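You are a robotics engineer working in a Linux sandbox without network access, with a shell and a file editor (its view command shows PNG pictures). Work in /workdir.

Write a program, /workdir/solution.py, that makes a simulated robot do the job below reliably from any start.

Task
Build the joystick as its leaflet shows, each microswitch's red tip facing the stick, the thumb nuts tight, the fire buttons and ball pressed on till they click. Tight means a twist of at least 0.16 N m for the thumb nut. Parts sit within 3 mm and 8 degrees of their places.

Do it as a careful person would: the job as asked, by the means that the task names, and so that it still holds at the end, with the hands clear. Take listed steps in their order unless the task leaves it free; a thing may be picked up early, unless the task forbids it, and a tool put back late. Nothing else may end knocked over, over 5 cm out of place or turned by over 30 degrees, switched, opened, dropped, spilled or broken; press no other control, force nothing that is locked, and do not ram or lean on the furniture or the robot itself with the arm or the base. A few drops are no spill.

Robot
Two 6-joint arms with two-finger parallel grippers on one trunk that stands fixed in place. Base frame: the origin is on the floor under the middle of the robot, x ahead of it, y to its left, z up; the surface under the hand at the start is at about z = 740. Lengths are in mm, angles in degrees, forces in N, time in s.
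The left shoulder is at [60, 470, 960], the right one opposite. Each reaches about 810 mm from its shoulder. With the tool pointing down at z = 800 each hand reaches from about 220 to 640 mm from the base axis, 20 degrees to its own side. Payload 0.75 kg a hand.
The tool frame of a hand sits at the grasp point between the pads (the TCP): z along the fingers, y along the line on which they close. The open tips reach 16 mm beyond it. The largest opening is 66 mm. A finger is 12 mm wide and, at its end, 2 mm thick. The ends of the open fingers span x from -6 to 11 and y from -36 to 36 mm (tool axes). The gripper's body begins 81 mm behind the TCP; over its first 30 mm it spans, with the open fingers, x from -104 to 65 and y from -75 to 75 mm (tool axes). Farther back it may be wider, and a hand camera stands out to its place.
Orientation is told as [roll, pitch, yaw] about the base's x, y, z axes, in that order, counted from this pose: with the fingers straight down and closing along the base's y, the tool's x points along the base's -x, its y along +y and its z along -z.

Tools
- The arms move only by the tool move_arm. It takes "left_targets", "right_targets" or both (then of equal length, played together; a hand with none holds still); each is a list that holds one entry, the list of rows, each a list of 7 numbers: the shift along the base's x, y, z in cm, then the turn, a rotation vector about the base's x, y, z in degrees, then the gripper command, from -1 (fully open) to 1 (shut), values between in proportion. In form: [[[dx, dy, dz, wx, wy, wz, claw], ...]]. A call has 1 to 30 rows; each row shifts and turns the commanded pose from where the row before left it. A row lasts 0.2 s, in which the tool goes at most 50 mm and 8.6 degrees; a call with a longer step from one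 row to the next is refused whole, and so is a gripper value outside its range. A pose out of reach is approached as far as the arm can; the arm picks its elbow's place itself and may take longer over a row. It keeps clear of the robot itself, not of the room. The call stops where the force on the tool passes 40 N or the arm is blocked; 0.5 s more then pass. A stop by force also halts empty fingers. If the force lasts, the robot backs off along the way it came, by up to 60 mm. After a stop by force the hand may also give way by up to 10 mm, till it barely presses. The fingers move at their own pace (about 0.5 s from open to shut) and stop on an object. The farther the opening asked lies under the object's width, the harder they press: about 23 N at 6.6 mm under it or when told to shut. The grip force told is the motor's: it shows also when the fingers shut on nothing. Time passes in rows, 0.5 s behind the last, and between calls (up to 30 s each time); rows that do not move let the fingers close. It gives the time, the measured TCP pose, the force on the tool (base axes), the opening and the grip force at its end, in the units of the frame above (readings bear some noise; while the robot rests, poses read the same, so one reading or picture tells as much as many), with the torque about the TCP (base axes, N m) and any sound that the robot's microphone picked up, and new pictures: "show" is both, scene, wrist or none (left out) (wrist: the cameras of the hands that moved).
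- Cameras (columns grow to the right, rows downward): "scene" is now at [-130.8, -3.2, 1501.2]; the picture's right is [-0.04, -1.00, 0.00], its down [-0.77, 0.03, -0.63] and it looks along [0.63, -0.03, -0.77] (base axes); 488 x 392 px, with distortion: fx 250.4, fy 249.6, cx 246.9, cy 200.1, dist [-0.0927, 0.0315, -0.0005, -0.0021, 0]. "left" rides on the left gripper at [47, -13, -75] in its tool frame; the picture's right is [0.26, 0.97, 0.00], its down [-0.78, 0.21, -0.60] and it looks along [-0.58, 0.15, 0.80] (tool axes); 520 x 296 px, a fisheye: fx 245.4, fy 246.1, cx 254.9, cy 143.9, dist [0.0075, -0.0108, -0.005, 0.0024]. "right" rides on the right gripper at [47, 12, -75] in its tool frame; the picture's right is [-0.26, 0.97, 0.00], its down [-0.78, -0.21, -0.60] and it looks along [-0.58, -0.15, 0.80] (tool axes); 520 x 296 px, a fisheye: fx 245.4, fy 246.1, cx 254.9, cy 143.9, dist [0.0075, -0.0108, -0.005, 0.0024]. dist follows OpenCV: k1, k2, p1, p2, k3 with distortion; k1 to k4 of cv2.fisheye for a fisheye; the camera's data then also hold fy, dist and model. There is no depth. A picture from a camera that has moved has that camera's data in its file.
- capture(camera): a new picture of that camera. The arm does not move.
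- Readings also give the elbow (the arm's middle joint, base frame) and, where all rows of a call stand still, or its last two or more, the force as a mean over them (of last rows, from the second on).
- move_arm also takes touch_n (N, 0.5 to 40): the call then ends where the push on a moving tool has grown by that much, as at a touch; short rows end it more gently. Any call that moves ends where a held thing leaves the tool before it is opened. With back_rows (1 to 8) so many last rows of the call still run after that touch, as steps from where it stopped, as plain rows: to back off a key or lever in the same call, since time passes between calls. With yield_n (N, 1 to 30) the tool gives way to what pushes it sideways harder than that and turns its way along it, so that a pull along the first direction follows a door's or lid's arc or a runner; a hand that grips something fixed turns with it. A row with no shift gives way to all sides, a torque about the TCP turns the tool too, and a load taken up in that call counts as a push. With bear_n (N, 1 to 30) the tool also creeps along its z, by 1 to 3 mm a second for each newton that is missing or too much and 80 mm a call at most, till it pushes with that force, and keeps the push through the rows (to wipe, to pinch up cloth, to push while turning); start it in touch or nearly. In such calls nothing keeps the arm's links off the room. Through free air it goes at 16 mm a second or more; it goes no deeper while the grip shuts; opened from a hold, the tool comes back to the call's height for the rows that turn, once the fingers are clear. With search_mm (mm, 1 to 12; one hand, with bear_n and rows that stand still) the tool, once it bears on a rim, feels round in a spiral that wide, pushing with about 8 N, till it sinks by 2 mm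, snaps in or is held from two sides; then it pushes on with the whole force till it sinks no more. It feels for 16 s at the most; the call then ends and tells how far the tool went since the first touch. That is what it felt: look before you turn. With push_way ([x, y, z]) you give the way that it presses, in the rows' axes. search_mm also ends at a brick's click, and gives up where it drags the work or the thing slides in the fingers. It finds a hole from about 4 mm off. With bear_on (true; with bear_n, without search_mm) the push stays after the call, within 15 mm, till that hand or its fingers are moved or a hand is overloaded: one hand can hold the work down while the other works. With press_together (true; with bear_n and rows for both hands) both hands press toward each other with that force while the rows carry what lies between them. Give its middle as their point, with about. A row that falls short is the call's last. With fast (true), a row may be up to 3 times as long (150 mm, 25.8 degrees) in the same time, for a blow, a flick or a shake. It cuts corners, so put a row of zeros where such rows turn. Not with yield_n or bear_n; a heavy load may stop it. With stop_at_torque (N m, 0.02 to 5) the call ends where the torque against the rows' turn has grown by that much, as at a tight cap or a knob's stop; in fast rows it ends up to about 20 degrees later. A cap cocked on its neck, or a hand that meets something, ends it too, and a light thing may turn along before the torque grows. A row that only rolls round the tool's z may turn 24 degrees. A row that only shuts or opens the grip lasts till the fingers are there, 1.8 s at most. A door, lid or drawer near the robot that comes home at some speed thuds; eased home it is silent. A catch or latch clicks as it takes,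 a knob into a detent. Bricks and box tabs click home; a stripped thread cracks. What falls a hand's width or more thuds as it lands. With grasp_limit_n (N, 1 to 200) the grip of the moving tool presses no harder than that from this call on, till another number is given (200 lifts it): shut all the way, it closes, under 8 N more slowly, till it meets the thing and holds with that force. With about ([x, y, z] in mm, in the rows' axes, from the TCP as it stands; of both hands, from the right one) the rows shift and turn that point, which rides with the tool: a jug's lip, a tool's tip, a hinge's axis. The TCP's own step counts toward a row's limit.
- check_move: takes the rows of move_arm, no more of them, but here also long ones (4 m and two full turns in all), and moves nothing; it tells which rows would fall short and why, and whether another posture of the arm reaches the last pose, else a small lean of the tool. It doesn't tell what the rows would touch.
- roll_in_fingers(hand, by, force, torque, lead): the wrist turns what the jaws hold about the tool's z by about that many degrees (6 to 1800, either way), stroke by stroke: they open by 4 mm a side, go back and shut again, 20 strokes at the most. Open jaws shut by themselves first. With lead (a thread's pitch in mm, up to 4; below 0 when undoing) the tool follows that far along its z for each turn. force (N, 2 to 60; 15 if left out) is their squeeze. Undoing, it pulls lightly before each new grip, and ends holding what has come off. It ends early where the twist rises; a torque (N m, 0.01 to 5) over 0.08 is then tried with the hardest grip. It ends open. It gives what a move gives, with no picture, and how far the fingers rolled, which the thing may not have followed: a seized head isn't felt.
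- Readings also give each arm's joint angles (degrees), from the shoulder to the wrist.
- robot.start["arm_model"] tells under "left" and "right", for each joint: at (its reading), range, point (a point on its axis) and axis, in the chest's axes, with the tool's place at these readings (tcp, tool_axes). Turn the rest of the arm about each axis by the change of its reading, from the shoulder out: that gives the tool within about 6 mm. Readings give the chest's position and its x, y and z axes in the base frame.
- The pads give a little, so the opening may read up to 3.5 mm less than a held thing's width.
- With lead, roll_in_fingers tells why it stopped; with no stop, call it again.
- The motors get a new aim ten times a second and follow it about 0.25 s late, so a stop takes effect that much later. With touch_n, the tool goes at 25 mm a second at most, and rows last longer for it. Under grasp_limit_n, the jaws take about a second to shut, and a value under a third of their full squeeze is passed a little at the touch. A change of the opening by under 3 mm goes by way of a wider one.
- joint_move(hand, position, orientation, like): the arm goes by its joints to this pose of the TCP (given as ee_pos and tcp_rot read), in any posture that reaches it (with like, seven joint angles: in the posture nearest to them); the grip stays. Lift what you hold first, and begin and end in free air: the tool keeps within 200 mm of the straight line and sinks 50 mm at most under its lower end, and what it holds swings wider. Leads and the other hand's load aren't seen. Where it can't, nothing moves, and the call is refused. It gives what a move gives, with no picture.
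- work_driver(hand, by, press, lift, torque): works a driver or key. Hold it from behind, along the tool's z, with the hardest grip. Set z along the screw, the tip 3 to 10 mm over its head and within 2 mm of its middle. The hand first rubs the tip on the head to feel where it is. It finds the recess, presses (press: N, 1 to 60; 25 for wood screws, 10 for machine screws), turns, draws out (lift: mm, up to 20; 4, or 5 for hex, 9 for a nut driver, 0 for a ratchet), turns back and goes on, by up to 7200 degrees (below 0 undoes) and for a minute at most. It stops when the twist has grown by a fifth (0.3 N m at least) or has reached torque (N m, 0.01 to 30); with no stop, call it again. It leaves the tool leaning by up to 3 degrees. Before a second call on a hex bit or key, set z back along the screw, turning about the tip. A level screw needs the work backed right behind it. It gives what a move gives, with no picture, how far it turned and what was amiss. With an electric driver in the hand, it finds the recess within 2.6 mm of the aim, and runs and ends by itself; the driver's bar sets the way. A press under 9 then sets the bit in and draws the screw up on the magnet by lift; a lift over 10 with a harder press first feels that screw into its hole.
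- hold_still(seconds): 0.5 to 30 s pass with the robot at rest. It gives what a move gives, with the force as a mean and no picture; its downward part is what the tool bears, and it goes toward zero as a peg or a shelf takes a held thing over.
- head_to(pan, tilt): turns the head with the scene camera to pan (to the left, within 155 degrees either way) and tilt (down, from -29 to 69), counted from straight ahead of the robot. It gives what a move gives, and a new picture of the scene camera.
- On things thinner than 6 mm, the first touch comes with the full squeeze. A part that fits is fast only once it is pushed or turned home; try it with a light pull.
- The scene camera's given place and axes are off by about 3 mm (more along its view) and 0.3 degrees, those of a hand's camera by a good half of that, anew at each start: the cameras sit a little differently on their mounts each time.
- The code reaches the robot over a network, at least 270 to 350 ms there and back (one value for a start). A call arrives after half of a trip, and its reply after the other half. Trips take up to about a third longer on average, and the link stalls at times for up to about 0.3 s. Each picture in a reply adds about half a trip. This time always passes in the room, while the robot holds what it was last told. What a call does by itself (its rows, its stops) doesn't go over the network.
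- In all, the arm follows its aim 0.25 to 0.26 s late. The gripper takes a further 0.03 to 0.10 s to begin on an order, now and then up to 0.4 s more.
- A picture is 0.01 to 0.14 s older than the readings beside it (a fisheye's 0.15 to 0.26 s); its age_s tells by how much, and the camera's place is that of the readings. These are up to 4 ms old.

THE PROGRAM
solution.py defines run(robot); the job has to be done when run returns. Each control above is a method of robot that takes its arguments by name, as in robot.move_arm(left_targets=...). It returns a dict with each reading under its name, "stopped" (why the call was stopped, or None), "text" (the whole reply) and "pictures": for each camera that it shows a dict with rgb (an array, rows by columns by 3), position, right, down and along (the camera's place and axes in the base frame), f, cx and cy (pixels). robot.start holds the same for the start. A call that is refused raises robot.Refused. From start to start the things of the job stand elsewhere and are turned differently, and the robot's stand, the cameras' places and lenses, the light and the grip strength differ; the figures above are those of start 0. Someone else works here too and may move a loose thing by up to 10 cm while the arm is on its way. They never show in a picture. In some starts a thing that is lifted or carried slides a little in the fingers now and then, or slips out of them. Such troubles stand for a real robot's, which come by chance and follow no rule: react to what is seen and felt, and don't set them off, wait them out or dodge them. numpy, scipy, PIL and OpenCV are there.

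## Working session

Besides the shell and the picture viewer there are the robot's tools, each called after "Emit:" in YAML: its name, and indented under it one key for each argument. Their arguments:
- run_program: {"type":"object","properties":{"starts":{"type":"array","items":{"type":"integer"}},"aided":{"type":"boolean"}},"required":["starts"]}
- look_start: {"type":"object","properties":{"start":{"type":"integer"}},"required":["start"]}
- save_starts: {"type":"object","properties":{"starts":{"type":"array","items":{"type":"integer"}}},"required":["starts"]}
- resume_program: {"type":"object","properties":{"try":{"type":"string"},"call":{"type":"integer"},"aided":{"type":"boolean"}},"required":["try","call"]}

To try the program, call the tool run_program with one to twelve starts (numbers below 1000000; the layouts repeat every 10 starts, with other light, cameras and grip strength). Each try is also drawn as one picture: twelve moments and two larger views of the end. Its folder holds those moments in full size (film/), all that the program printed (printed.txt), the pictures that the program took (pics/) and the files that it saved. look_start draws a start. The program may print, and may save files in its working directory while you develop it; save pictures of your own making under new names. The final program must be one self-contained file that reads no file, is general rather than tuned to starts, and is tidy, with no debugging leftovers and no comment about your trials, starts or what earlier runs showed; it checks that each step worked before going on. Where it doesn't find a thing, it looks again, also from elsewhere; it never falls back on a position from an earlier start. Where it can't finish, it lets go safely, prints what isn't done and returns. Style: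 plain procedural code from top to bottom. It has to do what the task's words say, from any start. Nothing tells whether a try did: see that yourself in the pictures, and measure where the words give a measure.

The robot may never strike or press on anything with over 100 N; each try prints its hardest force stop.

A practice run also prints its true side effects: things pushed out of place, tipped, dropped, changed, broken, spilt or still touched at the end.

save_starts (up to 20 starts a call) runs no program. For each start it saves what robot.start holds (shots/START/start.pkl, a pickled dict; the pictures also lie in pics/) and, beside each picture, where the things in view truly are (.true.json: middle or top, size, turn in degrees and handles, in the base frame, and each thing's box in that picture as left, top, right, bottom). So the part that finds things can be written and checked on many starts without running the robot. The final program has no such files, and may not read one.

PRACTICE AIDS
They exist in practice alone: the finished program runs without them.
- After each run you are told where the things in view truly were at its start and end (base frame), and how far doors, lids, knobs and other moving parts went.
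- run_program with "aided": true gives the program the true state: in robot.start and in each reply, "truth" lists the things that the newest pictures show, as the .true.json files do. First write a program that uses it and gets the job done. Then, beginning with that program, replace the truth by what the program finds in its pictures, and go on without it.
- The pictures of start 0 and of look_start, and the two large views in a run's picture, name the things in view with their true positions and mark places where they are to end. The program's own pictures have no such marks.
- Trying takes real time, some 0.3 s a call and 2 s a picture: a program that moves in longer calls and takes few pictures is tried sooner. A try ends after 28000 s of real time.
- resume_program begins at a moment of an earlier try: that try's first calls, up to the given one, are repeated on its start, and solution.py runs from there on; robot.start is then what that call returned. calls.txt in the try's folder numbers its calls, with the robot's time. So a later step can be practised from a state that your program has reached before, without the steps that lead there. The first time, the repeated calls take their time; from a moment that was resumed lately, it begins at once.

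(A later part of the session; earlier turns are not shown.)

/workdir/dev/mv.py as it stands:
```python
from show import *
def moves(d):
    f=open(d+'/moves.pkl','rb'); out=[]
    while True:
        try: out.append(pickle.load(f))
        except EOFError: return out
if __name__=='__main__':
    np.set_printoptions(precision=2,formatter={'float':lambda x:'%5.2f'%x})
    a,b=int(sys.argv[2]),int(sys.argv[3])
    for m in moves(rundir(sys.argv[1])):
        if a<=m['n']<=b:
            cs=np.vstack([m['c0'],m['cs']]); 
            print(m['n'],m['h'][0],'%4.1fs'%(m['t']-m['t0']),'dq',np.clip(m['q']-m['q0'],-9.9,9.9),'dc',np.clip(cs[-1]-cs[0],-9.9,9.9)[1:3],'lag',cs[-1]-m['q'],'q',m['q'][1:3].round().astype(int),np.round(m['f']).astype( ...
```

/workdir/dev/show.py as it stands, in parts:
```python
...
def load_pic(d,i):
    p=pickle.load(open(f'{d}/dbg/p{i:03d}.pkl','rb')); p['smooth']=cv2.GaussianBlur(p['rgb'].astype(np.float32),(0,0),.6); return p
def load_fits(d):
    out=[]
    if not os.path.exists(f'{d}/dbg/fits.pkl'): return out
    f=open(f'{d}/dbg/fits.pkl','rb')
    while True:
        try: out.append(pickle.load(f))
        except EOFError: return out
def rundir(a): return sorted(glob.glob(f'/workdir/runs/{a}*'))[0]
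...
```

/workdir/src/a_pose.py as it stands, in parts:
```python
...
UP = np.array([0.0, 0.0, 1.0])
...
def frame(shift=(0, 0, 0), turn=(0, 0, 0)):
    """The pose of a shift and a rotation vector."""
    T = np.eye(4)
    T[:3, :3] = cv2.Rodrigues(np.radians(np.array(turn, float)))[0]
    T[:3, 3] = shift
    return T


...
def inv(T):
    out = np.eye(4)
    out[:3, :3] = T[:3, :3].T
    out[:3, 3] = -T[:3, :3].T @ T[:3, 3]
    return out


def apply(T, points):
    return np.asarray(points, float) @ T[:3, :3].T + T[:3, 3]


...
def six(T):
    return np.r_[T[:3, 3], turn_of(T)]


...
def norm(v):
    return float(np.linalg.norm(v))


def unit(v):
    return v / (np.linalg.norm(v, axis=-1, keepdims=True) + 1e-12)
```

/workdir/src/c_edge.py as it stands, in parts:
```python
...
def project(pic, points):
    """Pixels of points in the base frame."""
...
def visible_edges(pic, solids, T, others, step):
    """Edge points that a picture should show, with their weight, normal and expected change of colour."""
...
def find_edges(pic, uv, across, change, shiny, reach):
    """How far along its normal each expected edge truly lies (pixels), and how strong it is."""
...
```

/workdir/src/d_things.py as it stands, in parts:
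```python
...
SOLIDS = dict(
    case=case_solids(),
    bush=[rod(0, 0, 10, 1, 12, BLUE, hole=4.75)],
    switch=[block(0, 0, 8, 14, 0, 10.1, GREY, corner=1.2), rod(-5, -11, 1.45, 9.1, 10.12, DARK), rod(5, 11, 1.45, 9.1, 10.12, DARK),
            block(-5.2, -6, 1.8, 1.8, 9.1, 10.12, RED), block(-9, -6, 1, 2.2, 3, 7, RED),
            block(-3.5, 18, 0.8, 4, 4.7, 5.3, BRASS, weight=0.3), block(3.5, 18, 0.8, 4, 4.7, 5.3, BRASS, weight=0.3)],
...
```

```bash
cd /workdir/dev; cat > mv4.py <<'E'
from mv import *
np.set_printoptions(precision=2,formatter={'float':lambda x:'%5.2f'%x})
a,b=int(sys.argv[2]),int(sys.argv[3])
for m in moves(rundir(sys.argv[1])):
    if a<=m['n']<=b:
        cs=np.vstack([m['c0'],m['cs']]); print(m['n'],'%4.1fs'%(m['t']-m['t0']),len(cs),'lag0',m['c0']-m['q0'],'dc',cs[-1]-cs[0],'dq',m['q']-m['q0'],m['q'][1:5].round())
E
python3 mv4.py 015_start3 97 140 | cut -c1-190
```

```text
97  2.2s 4 lag0 [ 0.25 -0.28 -0.89  0.07  0.55  0.11] dc [-0.88  0.11  1.44  1.12 -1.56 -0.99] dq [-0.42  0.37  0.18  0.93 -0.59 -0.74] [-29.00 55.00  4.00 66.00]
98  1.8s 4 lag0 [-0.22 -0.53  0.35  0.26 -0.41 -0.13] dc [-0.13  0.44  0.30  0.13 -0.97 -0.20] dq [-0.16  0.00  0.41  0.39 -0.51 -0.35] [-29.00 55.00  4.00 66.00]
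99  3.0s 4 lag0 [-0.19 -0.09  0.24  0.00 -0.87  0.03] dc [ 0.43 -3.52 -0.89 -0.23  1.50  0.66] dq [ 0.18 -0.71  0.01 -0.08  0.55  0.45] [-30.00 55.00  4.00 66.00]
100  3.0s 4 lag0 [ 0.07 -2.89 -0.69 -0.15  0.09  0.23] dc [-0.33  2.90  0.93 -0.07 -0.96 -0.60] dq [-0.09  0.34  0.39 -0.14 -0.25 -0.04] [-29.00 56.00  4.00 66.00]
101  2.2s 4 lag0 [-0.17 -0.34 -0.14 -0.08 -0.63 -0.33] dc [ 0.16  0.60 -0.87  0.24 -0.85 -0.11] dq [-0.03  0.25 -0.26  0.25 -0.71 -0.69] [-29.00 55.00  4.00 65.00]
102  2.9s 4 lag0 [ 0.03  0.01 -0.75 -0.08 -0.76  0.25] dc [-0.05 -3.47 -0.19 -0.24  1.58  0.49] dq [-0.04 -0.49 -0.24  0.02  0.62  0.20] [-30.00 55.00  4.00 66.00]
103  2.8s 3 lag0 [ 0.01 -2.98 -0.69 -0.34  0.19  0.56] dc [ 0.24  2.89  0.89 -0.11 -0.76  0.22] dq [ 0.19  0.20  0.45 -0.45 -0.62  0.75] [-29.00 56.00  3.00 65.00]
104  2.2s 4 lag0 [ 0.06 -0.29 -0.26 -0.00  0.06  0.02] dc [-0.36  0.64 -0.84  0.34 -0.43 -0.75] dq [-0.02  0.31 -0.36  0.03 -0.04 -0.04] [-29.00 55.00  4.00 65.00]
105  3.0s 4 lag0 [-0.27  0.04 -0.74  0.30 -0.33 -0.70] dc [-0.08 -3.53 -0.13 -0.02  1.55 -0.04] dq [-0.32 -0.66 -0.29  0.31  0.97 -0.60] [-30.00 55.00  4.00 66.00]
107  1.9s 4 lag0 [-0.02 -2.85 -0.45 -0.02  0.13 -0.15] dc [ 0.44 -0.46  2.76 -0.18 -3.18  0.54] dq [ 0.16 -0.64  2.45 -0.09 -2.72  0.24] [-30.00 57.00  4.00 63.00]
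108  3.8s 4 lag0 [ 0.26 -2.68 -0.15 -0.10 -0.32  0.14] dc [ 0.04  3.13 -0.77  0.26 -0.79 -0.59] dq [ 0.20  0.37 -0.24 -0.08 -0.56 -0.19] [-30.00 57.00  4.00 63.00]
109  2.8s 4 lag0 [ 0.10  0.09 -0.68  0.23 -0.56 -0.25] dc [-0.41 -3.71  0.96 -0.01  1.38 -0.08] dq [-0.26 -0.74  0.46  0.18  1.09 -0.39] [-31.00 58.00  4.00 64.00]
110  2.7s 4 lag0 [-0.05 -2.87 -0.19  0.04 -0.27  0.05] dc [-0.06  2.70  0.42 -0.22 -1.35  0.51] dq [-0.13  0.21  0.32  0.05 -0.94  0.09] [-31.00 58.00  4.00 63.00]
111  2.0s 4 lag0 [ 0.01 -0.38 -0.08 -0.23 -0.68  0.47] dc [ 0.33  0.53  0.11 -0.02 -0.74  0.04] dq [ 0.15  0.24 -0.11 -0.15 -0.71  0.38] [-30.00 58.00  4.00 62.00]
112  3.2s 4 lag0 [ 0.20 -0.09  0.14 -0.10 -0.71  0.13] dc [-0.07 -3.34 -1.26  0.19  1.74 -0.35] dq [ 0.07 -0.77 -0.23  0.11  0.93 -0.02] [-31.00 57.00  4.00 63.00]
113  2.7s 4 lag0 [ 0.06 -2.66 -0.90 -0.01  0.10 -0.19] dc [ 0.04  3.32 -0.48 -0.23 -0.05 -0.02] dq [ 0.06  1.06 -0.87 -0.13  0.19  0.03] [-30.00 57.00  4.00 63.00]
114  2.2s 4 lag0 [ 0.04 -0.40 -0.51 -0.12 -0.14 -0.23] dc [-0.15  0.47  1.00  0.26 -1.07 -0.07] dq [ 0.04 -0.11  0.77  0.02 -0.98  0.08] [-30.00 57.00  4.00 62.00]
115  2.8s 4 lag0 [-0.15  0.18 -0.27  0.13 -0.23 -0.38] dc [-0.04 -3.76  0.38 -0.01  1.30 -0.01] dq [-0.09 -0.75  0.41  0.11  1.33 -0.17] [-31.00 58.00  4.00 64.00]
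117  1.7s 4 lag0 [-0.10 -2.75 -0.37 -0.04 -0.17 -0.20] dc [ 0.39 -0.56  1.94 -0.65 -3.18  0.69] dq [ 0.15 -0.55  1.29 -0.40 -2.54  0.21] [-32.00 59.00  3.00 61.00]
118  4.4s 4 lag0 [ 0.14 -2.76  0.28 -0.28 -0.81  0.28] dc [-0.34  3.06  0.34 -0.04 -0.81 -0.51] dq [-0.15  0.18  0.67 -0.12 -1.10 -0.04] [-31.00 60.00  3.00 60.00]
119  3.0s 4 lag0 [-0.05  0.12 -0.05 -0.20 -0.51 -0.19] dc [ 0.34 -3.32 -1.25  0.09  1.78  0.58] dq [ 0.15 -0.72 -0.26 -0.22  1.13  0.41] [-32.00 60.00  3.00 61.00]
120  2.8s 4 lag0 [ 0.14 -2.46 -1.06  0.10  0.14 -0.03] dc [ 0.10  3.00 -0.02  0.12 -0.71 -0.50] dq [ 0.10  0.47 -0.07  0.19 -0.86 -0.43] [-32.00 60.00  3.00 60.00]
121  2.3s 4 lag0 [ 0.14  0.07 -1.01  0.03  0.29 -0.10] dc [-0.30  0.69  0.00  0.03  0.11  0.55] dq [-0.02  0.62 -0.43  0.05  0.63  0.58] [-31.00 59.00  3.00 61.00]
122  2.8s 4 lag0 [-0.14  0.14 -0.58  0.01 -0.22 -0.14] dc [-0.12 -3.42 -0.00 -0.12  1.31 -0.55] dq [-0.16 -0.47 -0.06  0.00  0.88 -0.62] [-31.00 59.00  3.00 62.00]
123  2.6s 4 lag0 [-0.09 -2.80 -0.53 -0.11  0.20 -0.06] dc [ 0.38  2.65  0.72  0.01 -1.15  0.60] dq [-0.02  0.35 -0.05  0.22 -0.25  0.16] [-31.00 59.00  4.00 62.00]
124  1.8s 4 lag0 [ 0.30 -0.49  0.25 -0.32 -0.70  0.38] dc [ 0.06  0.41  0.34 -0.11 -1.01  0.01] dq [ 0.18  0.00  0.42 -0.43 -0.86  0.35] [-31.00 59.00  3.00 61.00]
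125  3.0s 4 lag0 [ 0.18 -0.08  0.17  0.00 -0.85  0.04] dc [-0.36 -3.38 -1.19  0.20  1.71 -0.50] dq [-0.07 -0.81 -0.10  0.08  0.94 -0.06] [-32.00 59.00  3.00 62.00]
127  2.0s 4 lag0 [-0.09 -2.61 -0.86  0.09 -0.08 -0.45] dc [-0.23 -0.82  3.53  0.14 -4.39 -0.39] dq [-0.24 -0.85  2.60  0.28 -3.67 -0.55] [-33.00 62.00  4.00 58.00]
128  4.3s 4 lag0 [-0.09 -2.58  0.06 -0.05 -0.80 -0.29] dc [ 0.15  3.10  0.14 -0.26 -0.90 -0.04] dq [-0.02  0.26  0.45 -0.03 -0.82 -0.34] [-33.00 62.00  4.00 57.00]
129  3.0s 4 lag0 [ 0.08  0.26 -0.24 -0.29 -0.89  0.00] dc [ 0.31 -3.60 -0.76 -0.03  1.51  0.68] dq [ 0.11 -0.40 -0.52 -0.05  0.91  0.28] [-33.00 62.00  3.00 58.00]
130  2.9s 4 lag0 [ 0.27 -2.94 -0.48 -0.27 -0.28  0.40] dc [ 0.08  2.64  1.24 -0.02 -1.04  0.14] dq [ 0.16 -0.08  0.79 -0.10 -0.75  0.28] [-33.00 63.00  3.00 57.00]
131  2.4s 4 lag0 [ 0.20 -0.22 -0.03 -0.19 -0.57  0.26] dc [-0.32  0.64 -0.81  0.25 -0.56 -0.53] dq [-0.08  0.41 -0.15  0.01 -0.26 -0.00] [-33.00 62.00  3.00 57.00]
132  2.8s 4 lag0 [-0.04  0.01 -0.70  0.05 -0.87 -0.26] dc [ 0.11 -3.42 -0.40 -0.02  1.72 -0.00] dq [-0.03 -0.92 -0.22  0.10  0.75 -0.04] [-34.00 62.00  3.00 58.00]
133  2.8s 4 lag0 [ 0.10 -2.49 -0.88 -0.07  0.09 -0.22] dc [ 0.31  2.97  1.04 -0.25 -0.90  0.61] dq [ 0.18  0.50  0.28 -0.13 -0.41  0.33] [-33.00 62.00  3.00 57.00]
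134  2.7s 4 lag0 [ 0.23 -0.02 -0.12 -0.19 -0.39  0.06] dc [-0.15  0.64 -0.74  0.25 -0.63 -0.59] dq [ 0.03  0.66 -0.55 -0.09 -0.12 -0.33] [-32.00 62.00  3.00 57.00]
135  2.6s 4 lag0 [ 0.05 -0.04 -0.30  0.14 -0.90 -0.20] dc [-0.30 -3.39  0.32 -0.01  1.75 -0.12] dq [-0.17 -0.73  0.00  0.27  0.60 -0.18] [-33.00 62.00  4.00 58.00]
137  2.7s 3 lag0 [-0.07 -2.65 -0.05 -0.14  0.28 -0.13] dc [ 0.48  2.89  0.08 -0.67 -1.11  0.86] dq [ 0.17  0.40  0.27 -0.58 -0.42  0.46] [-33.00 62.00  3.00 57.00]
138  2.2s 4 lag0 [ 0.24 -0.17 -0.24 -0.23 -0.41  0.27] dc [ 0.01  0.57 -0.77  0.24 -0.74  0.00] dq [ 0.16  0.50 -0.58 -0.08 -0.78  0.19] [-32.00 62.00  3.00 57.00]
139  2.9s 4 lag0 [ 0.09 -0.10 -0.43  0.09 -0.38  0.09] dc [-0.32 -3.77  1.07 -0.01  1.39 -0.48] dq [-0.20 -1.40  1.05  0.23  0.73 -0.20] [-34.00 63.00  3.00 57.00]
140  2.8s 3 lag0 [-0.04 -2.47 -0.40 -0.16  0.28 -0.19] dc [ 0.37  2.89  0.28 -0.26 -1.03  0.54] dq [ 0.10  0.25  0.63 -0.32 -0.96  0.24] [-33.00 63.00  3.00 56.00]
```

```bash
cd /workdir/dev; python3 show.py 015_start3 32 33 36 39 41 -both -s 4 -c 4 -r 210,40,310,130
```

```text
(no output)
```

View /workdir/tmp/a.png

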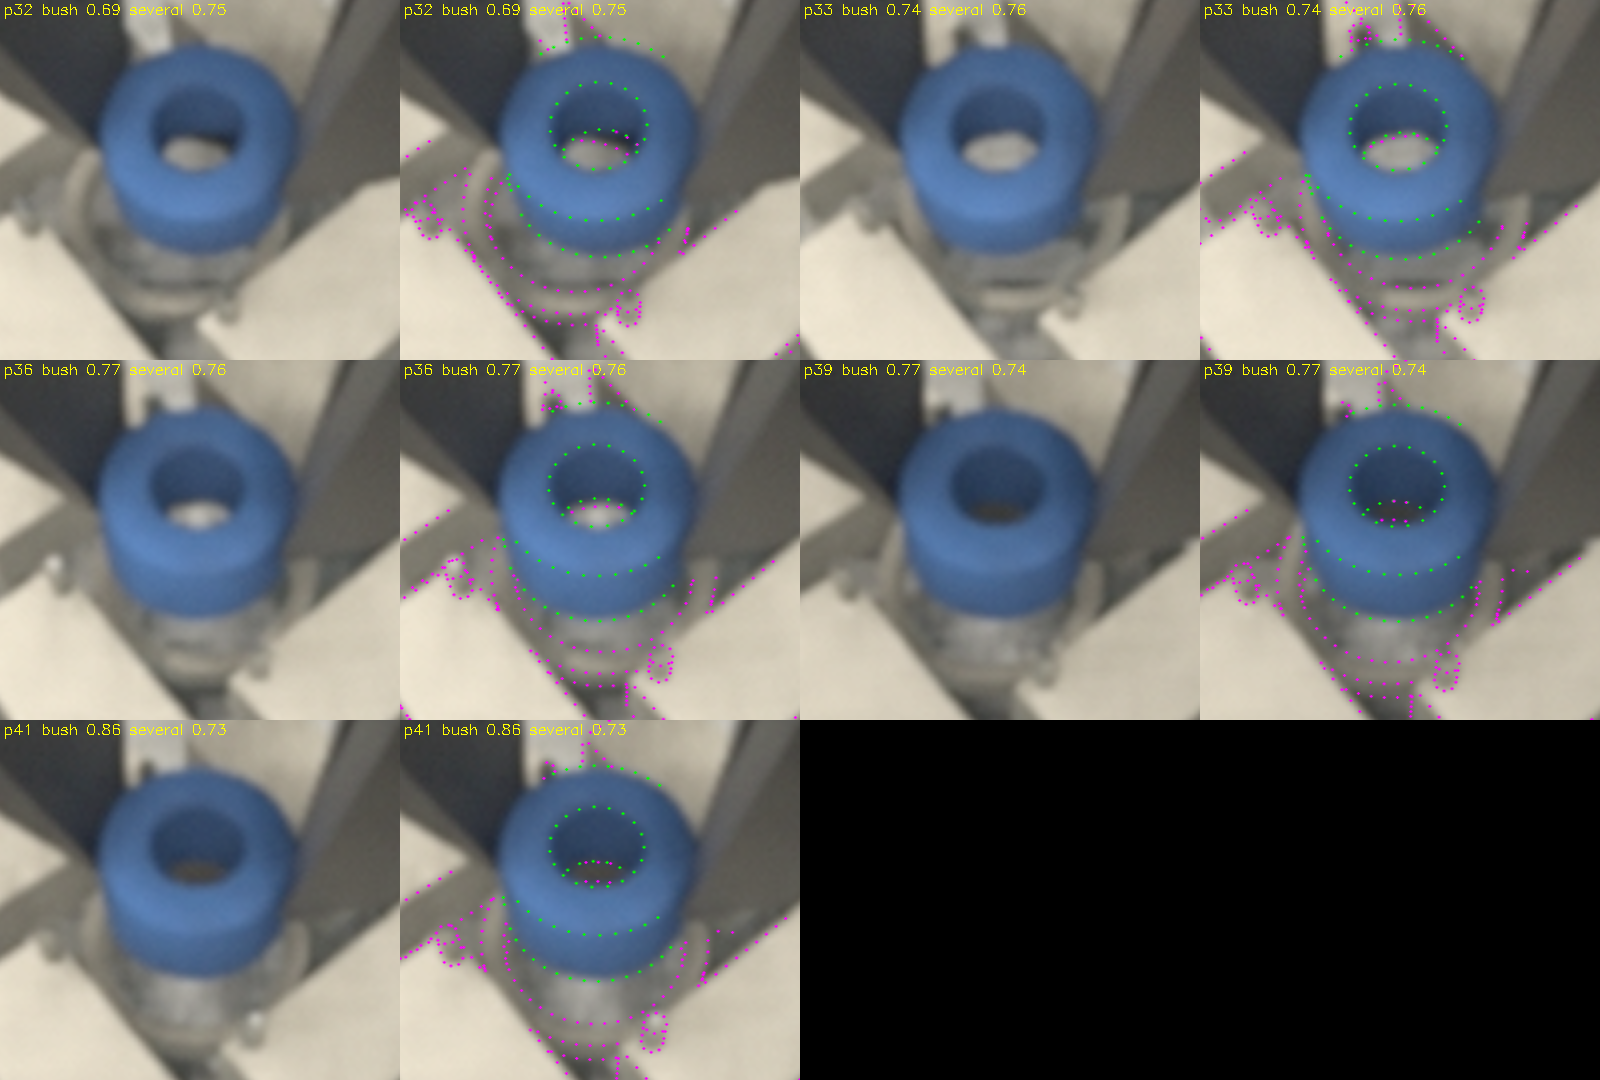

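```bash
cd /workdir/dev; cat > shape.py <<'E'
"""shape.py KIND RUN[:ids]... : joint fit of a kind's dimensions and the poses in saved pictures"""
from show import *
import copy
def gather(kind,specs,minq=.5):
    out=[]
    for spec in specs:
        r,_,ids=spec.partition(':'); ids=[int(i) for i in ids.split(',')] if ids else None
        for d in sorted(glob.glob(f'/workdir/runs/{r}*')):
            best={}
            for f in load_fits(d):
                if f['kind']==kind and (ids is None or f['id'] in ids) and f['q']>max(minq,best.get(f['id'],{'q':0})['q']): best[f['id']]=f
            for i,f in best.items():
                p=load_pic(d,i); held=bool(p['held']) and p['held']['kind']==kind
                out.append(dict(p=p,T=f['guess'].copy() if not held else f['T'].copy(),G=f['guess'],held=held,name=d.split('/')[-1]+':%d'%i,others=f['a'][1] if len(f['a'])>1 else ()))
                if not held: out[-1]['T']=f['T'].copy()
    return out
def derivs(S,P):
    cols=[];names=[]
    for i,s in enumerate(S):
        if not s['weight']: continue
        d=P[:,:2]-s['at']; inz=(P[:,2]>s['z'][0]-1e-6)&(P[:,2]<s['z'][1]+1e-6); on=np.zeros(len(P),bool)
        if s['form']=='globe':
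            cols.append(unit(P-s['middle'])); names.append((i,'half',None)); continue
        for key in ('half','hole'):
            if s[key] is None: continue
            if s['form']=='rod':
                m=inz&(np.abs(np.linalg.norm(d,axis=1)-s[key])<1e-5); on|=m; cols.append(np.c_[unit(d),0*d[:,0]]*m[:,None]); names.append((i,key,None))
            else:
                for ax in (0,1):
                    m=inz&(np.abs(np.abs(d[:,ax])-s[key][ax])<1e-5)&(np.abs(d[:,1-ax])<s[key][1-ax]+1e-5); on|=m
                    cols.append(np.eye(3)[ax]*(np.sign(d[:,ax])*m)[:,None]); names.append((i,key,ax))
        for k in (0,1): cols.append(UP*(on&(np.abs(P[:,2]-s['z'][k])<1e-6))[:,None]); names.append((i,'z',k))
        if np.any(s['at']) and len(S)<12:
            for ax in (0,1): cols.append(np.eye(3)[ax]*on[:,None]); names.append((i,'at',ax))
    return cols,names
def refine(S,V,rounds=5,sd=.5,zsd=.7):
    S=copy.deepcopy(S); tot=None
    for it in range(rounds):
        A=[];b=[]; n=len(V); qs=[]
        for vi,v in enumerate(V):
            p,T=v['p'],v['T']; e=visible_edges(p,S,T,v['others'],max(.7,max(np.max(s['half']) for s in S)/60))
            if e is None: continue
            P,w,ac,ch,sh=e; uv=project(p,apply(T,P)); off,st=find_edges(p,uv,ac,ch,sh,3 if it<2 else 2)
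            cols,names=derivs(S,P); J=np.zeros((len(P),6*n+len(cols)))
            for k in range(6): J[:,6*vi+k]=((project(p,apply(T@frame(*np.split(.05*np.eye(6)[k],2)),P))-uv)*ac).sum(1)/.05
            for k,c in enumerate(cols): J[:,6*n+k]=((project(p,apply(T,P+.05*c))-uv)*ac).sum(1)/.05
            W=np.sqrt(w*np.clip((st-3)/12,0,1)/(1+(off/1.0)**2)**2)/1.0; A.append(J*W[:,None]); b.append(off*W); qs.append((w*(st>5)*(np.abs(off)<.9)).sum()/w.sum())
            R=np.zeros((6,J.shape[1])); s6=np.array([3,3,zsd,.5,1 if v['held'] else .5,3]); R[:,6*vi:6*vi+6]=np.diag(1/s6); A.append(R); b.append(-six(inv(v['G'])@T)*[0,0,1,1,1,0]/s6)
        tot=np.zeros(len(names)) if tot is None else tot
        A.append(np.c_[np.zeros((len(names),6*n)),np.eye(len(names))/sd]); b.append(-tot/sd)
        A,b=np.vstack(A),np.concatenate(b); x=np.linalg.lstsq(A,b,rcond=None)[0]; se=np.sqrt(np.diag(np.linalg.pinv(A.T@A)))[6*n:]
        for vi,v in enumerate(V): v['T']=v['T']@frame(*np.split(x[6*vi:6*vi+6],2))
        for (i,key,k),d in zip(names,x[6*n:]):
            if k is None: S[i][key]=S[i][key]+d
            else: a=np.array(S[i][key],float); a[k]+=d; S[i][key]=a
        tot+=x[6*n:]; print('round',it,'q %.2f min %.2f'%(np.mean(qs),np.min(qs)))
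    print(' | '.join('%d.%s%s %.2f (%+.2f)'%(i,key,'' if k is None else k,S[i][key] if k is None else S[i][key][k],t) for (i,key,k),t,e in zip(names,tot,se) if e<.8*sd))
    return S
if __name__=='__main__':
    V=gather(sys.argv[1],sys.argv[2:]); print(len(V),'views',sum(v['held'] for v in V),'held'); S=refine(SOLIDS[sys.argv[1]],V)
    for v in V[-12:]: print(v['name'],v['held'],six(inv(v['G'])@v['T']))
E
python3 shape.py bush 010 011 012 013_start3:28,29,30,31,32 015_start3:28,29,30,31,32,33
```

```text
10 views 3 held
round 0 q 0.69 min 0.52
round 1 q 0.81 min 0.74
round 2 q 0.84 min 0.76
round 3 q 0.84 min 0.77
round 4 q 0.84 min 0.76
0.half 9.71 (-0.29) | 0.hole 4.54 (-0.21) | 0.z0 1.13 (+0.13) | 0.z1 11.61 (-0.39)
011_start2:15 False [-0.08 -0.28  0.09 -0.02 -0.13  0.09]
013_start3:28 False [-0.41  0.56  0.65  0.   -0.09  0.  ]
013_start3:30 False [-0.36  0.85 -0.13 -0.03 -0.04  0.17]
013_start3:31 False [ 0.15  0.24 -0.66  0.03  0.39  0.09]
013_start3:32 True [-0.11 -0.08 -0.42 -0.16  0.56  0.03]
015_start3:28 False [ 0.21  0.13  0.48 -0.06 -0.06  0.  ]
015_start3:30 False [-0.17  0.2   0.26  0.16 -0.2   0.09]
015_start3:31 False [-0.28  0.16 -0.6  -0.04  0.23  0.09]
015_start3:32 True [-0.08 -0.1  -0.25 -0.17  0.29  0.02]
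015_start3:33 True [-0.32  0.    0.09 -0.06  0.41  0.  ]
```

```bash
cd /workdir/dev; for k in switch nut button washer ball gate cover; do echo == $k; python3 shape.py $k 010 011 012 013 015 2>&1 | grep -v "^round [123]" | grep -v start; done; echo == case;  python3 shape.py case 013_start3 015 011 2>&1 | grep -v "^round [123]" | grep -v start
```

```text
== switch
11 views 0 held
round 0 q 0.79 min 0.54
round 4 q 0.81 min 0.59
0.half0 7.97 (-0.03) | 0.half1 13.87 (-0.13) | 0.z0 0.10 (+0.10) | 0.z1 9.99 (-0.11) | 1.half 1.50 (+0.05) | 1.z1 10.14 (+0.02) | 1.at0 -5.02 (-0.02) | 1.at1 -10.93 (+0.07) | 2.half 1.48 (+0.03) | 2.z1 10.14 (+0.02) | 2.at0 4.98 (-0.02) | 2.at1 10.93 (-0.07) | 3.half0 1.74 (-0.06) | 3.half1 1.65 (-0.15) | 3.z1 10.15 (+0.03) | 3.at0 -5.09 (+0.11) | 3.at1 -5.98 (+0.02) | 4.half0 0.97 (-0.03) | 4.half1 2.01 (-0.19) | 4.z1 7.16 (+0.16) | 4.at0 -9.10 (-0.10) | 4.at1 -5.86 (+0.14) | 5.half0 0.71 (-0.09) | 5.at0 -3.59 (-0.09) | 6.half0 0.58 (-0.22) | 6.at0 3.23 (-0.27)
== nut
2 views 0 held
round 0 q 0.69 min 0.66
round 4 q 0.80 min 0.76
1.half 12.42 (+0.42) | 1.hole 2.58 (-0.52)
== button
2 views 0 held
round 0 q 0.85 min 0.83
round 4 q 0.87 min 0.82
0.half 11.07 (-0.43) | 1.half 14.41 (-0.09) | 1.z1 21.62 (-0.28) | 2.half 10.79 (+0.19) | 2.z1 29.25 (+0.25)
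== washer
1 views 0 held
round 0 q 0.85 min 0.85
round 4 q 0.89 min 0.89
0.half 17.99 (-0.01) | 1.half 9.03 (+0.43) | 1.hole 4.88 (-0.02)
== ball
3 views 0 held
round 0 q 0.71 min 0.47
round 4 q 0.81 min 0.42
0.half 16.73 (-0.27)
== gate
7 views 0 held
round 0 q 0.78 min 0.75
round 4 q 0.78 min 0.73
0.half0 53.93 (-0.17) | 0.half1 15.08 (-0.02) | 0.hole0 6.55 (-0.25) | 0.hole1 6.55 (-0.25) | 0.z0 -0.54 (-0.54) | 0.z1 6.46 (+0.46)
== cover
1 views 0 held
round 0 q 0.63 min 0.63
round 4 q 0.51 min 0.51
0.half0 92.06 (+0.06) | 0.half1 55.20 (+0.20) | 1.half 21.88 (+0.38) | 1.hole 8.93 (+0.33) | 1.at0 -18.00 (-0.00) | 1.at1 -0.06 (-0.06)
== case
41 views 0 held
round 0 q 0.79 min 0.67
round 4 q 0.81 min 0.72
0.half0 91.92 (-0.08) | 0.half1 54.95 (-0.05) | 0.hole0 89.13 (+0.03) | 0.hole1 52.17 (+0.07) | 0.z0 -0.19 (-0.19) | 0.z1 36.95 (-0.05) | 1.half0 86.97 (-0.03) | 1.half1 50.04 (+0.04) | 1.z1 5.85 (+0.35) | 3.half 13.29 (+0.19) | 3.hole 10.62 (+0.12) | 3.z1 10.19 (-0.01) | 4.half0 7.28 (+0.03) | 4.half1 13.94 (-0.06) | 4.z0 5.65 (+0.15) | 4.z1 17.08 (-0.02) | 5.half 1.10 (-0.00) | 5.z0 17.51 (+0.41) | 5.z1 22.68 (+0.18) | 6.half 1.16 (+0.06) | 6.z0 17.74 (+0.64) | 6.z1 22.39 (-0.11) | 7.half0 13.94 (-0.06) | 7.half1 7.23 (-0.02) | 7.z0 5.56 (+0.06) | 7.z1 17.08 (-0.02) | 8.half 1.15 (+0.05) | 8.z0 17.58 (+0.48) | 8.z1 22.63 (+0.13) | 9.half 1.18 (+0.08) | 9.z0 17.80 (+0.70) | 9.z1 22.04 (-0.46) | 10.half0 7.27 (+0.02) | 10.half1 13.89 (-0.11) | 10.z0 5.52 (+0.02) | 10.z1 17.10 (+0.00) | 11.half 1.12 (+0.02) | 11.z0 17.63 (+0.53) | 11.z1 22.33 (-0.17) | 12.half 1.21 (+0.11) | 12.z0 17.69 (+0.59) | 12.z1 22.30 (-0.20) | 13.half0 13.93 (-0.07) | 13.half1 7.26 (+0.01) | 13.z0 5.49 (-0.01) | 13.z1 17.15 (+0.05) | 14.half 1.14 (+0.04) | 14.z0 17.59 (+0.49) | 14.z1 22.57 (+0.07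) | 15.half 1.19 (+0.09) | 15.z0 17.72 (+0.62) | 15.z1 22.32 (-0.18) | 16.half 4.38 (+0.03) | 16.z0 6.26 (+0.76) | 16.z1 27.62 (-0.38) | 17.half 2.02 (-0.28) | 17.z0 28.32 (+0.32) | 17.z1 35.92 (+0.42) | 18.half 5.04 (-0.21) | 18.z0 6.09 (+0.59) | 18.z1 37.54 (+0.54) | 19.half 2.50 (-0.25) | 19.z1 49.33 (-1.17) | 20.half 4.37 (+0.02) | 20.z0 6.13 (+0.63) | 20.z1 27.56 (-0.44) | 21.half 2.16 (-0.14) | 21.z0 28.44 (+0.44) | 21.z1 35.80 (+0.30) | 22.half 5.08 (-0.17) | 22.z0 6.36 (+0.86) | 22.z1 37.42 (+0.42) | 23.half 2.42 (-0.33) | 23.z1 49.36 (-1.14)
```

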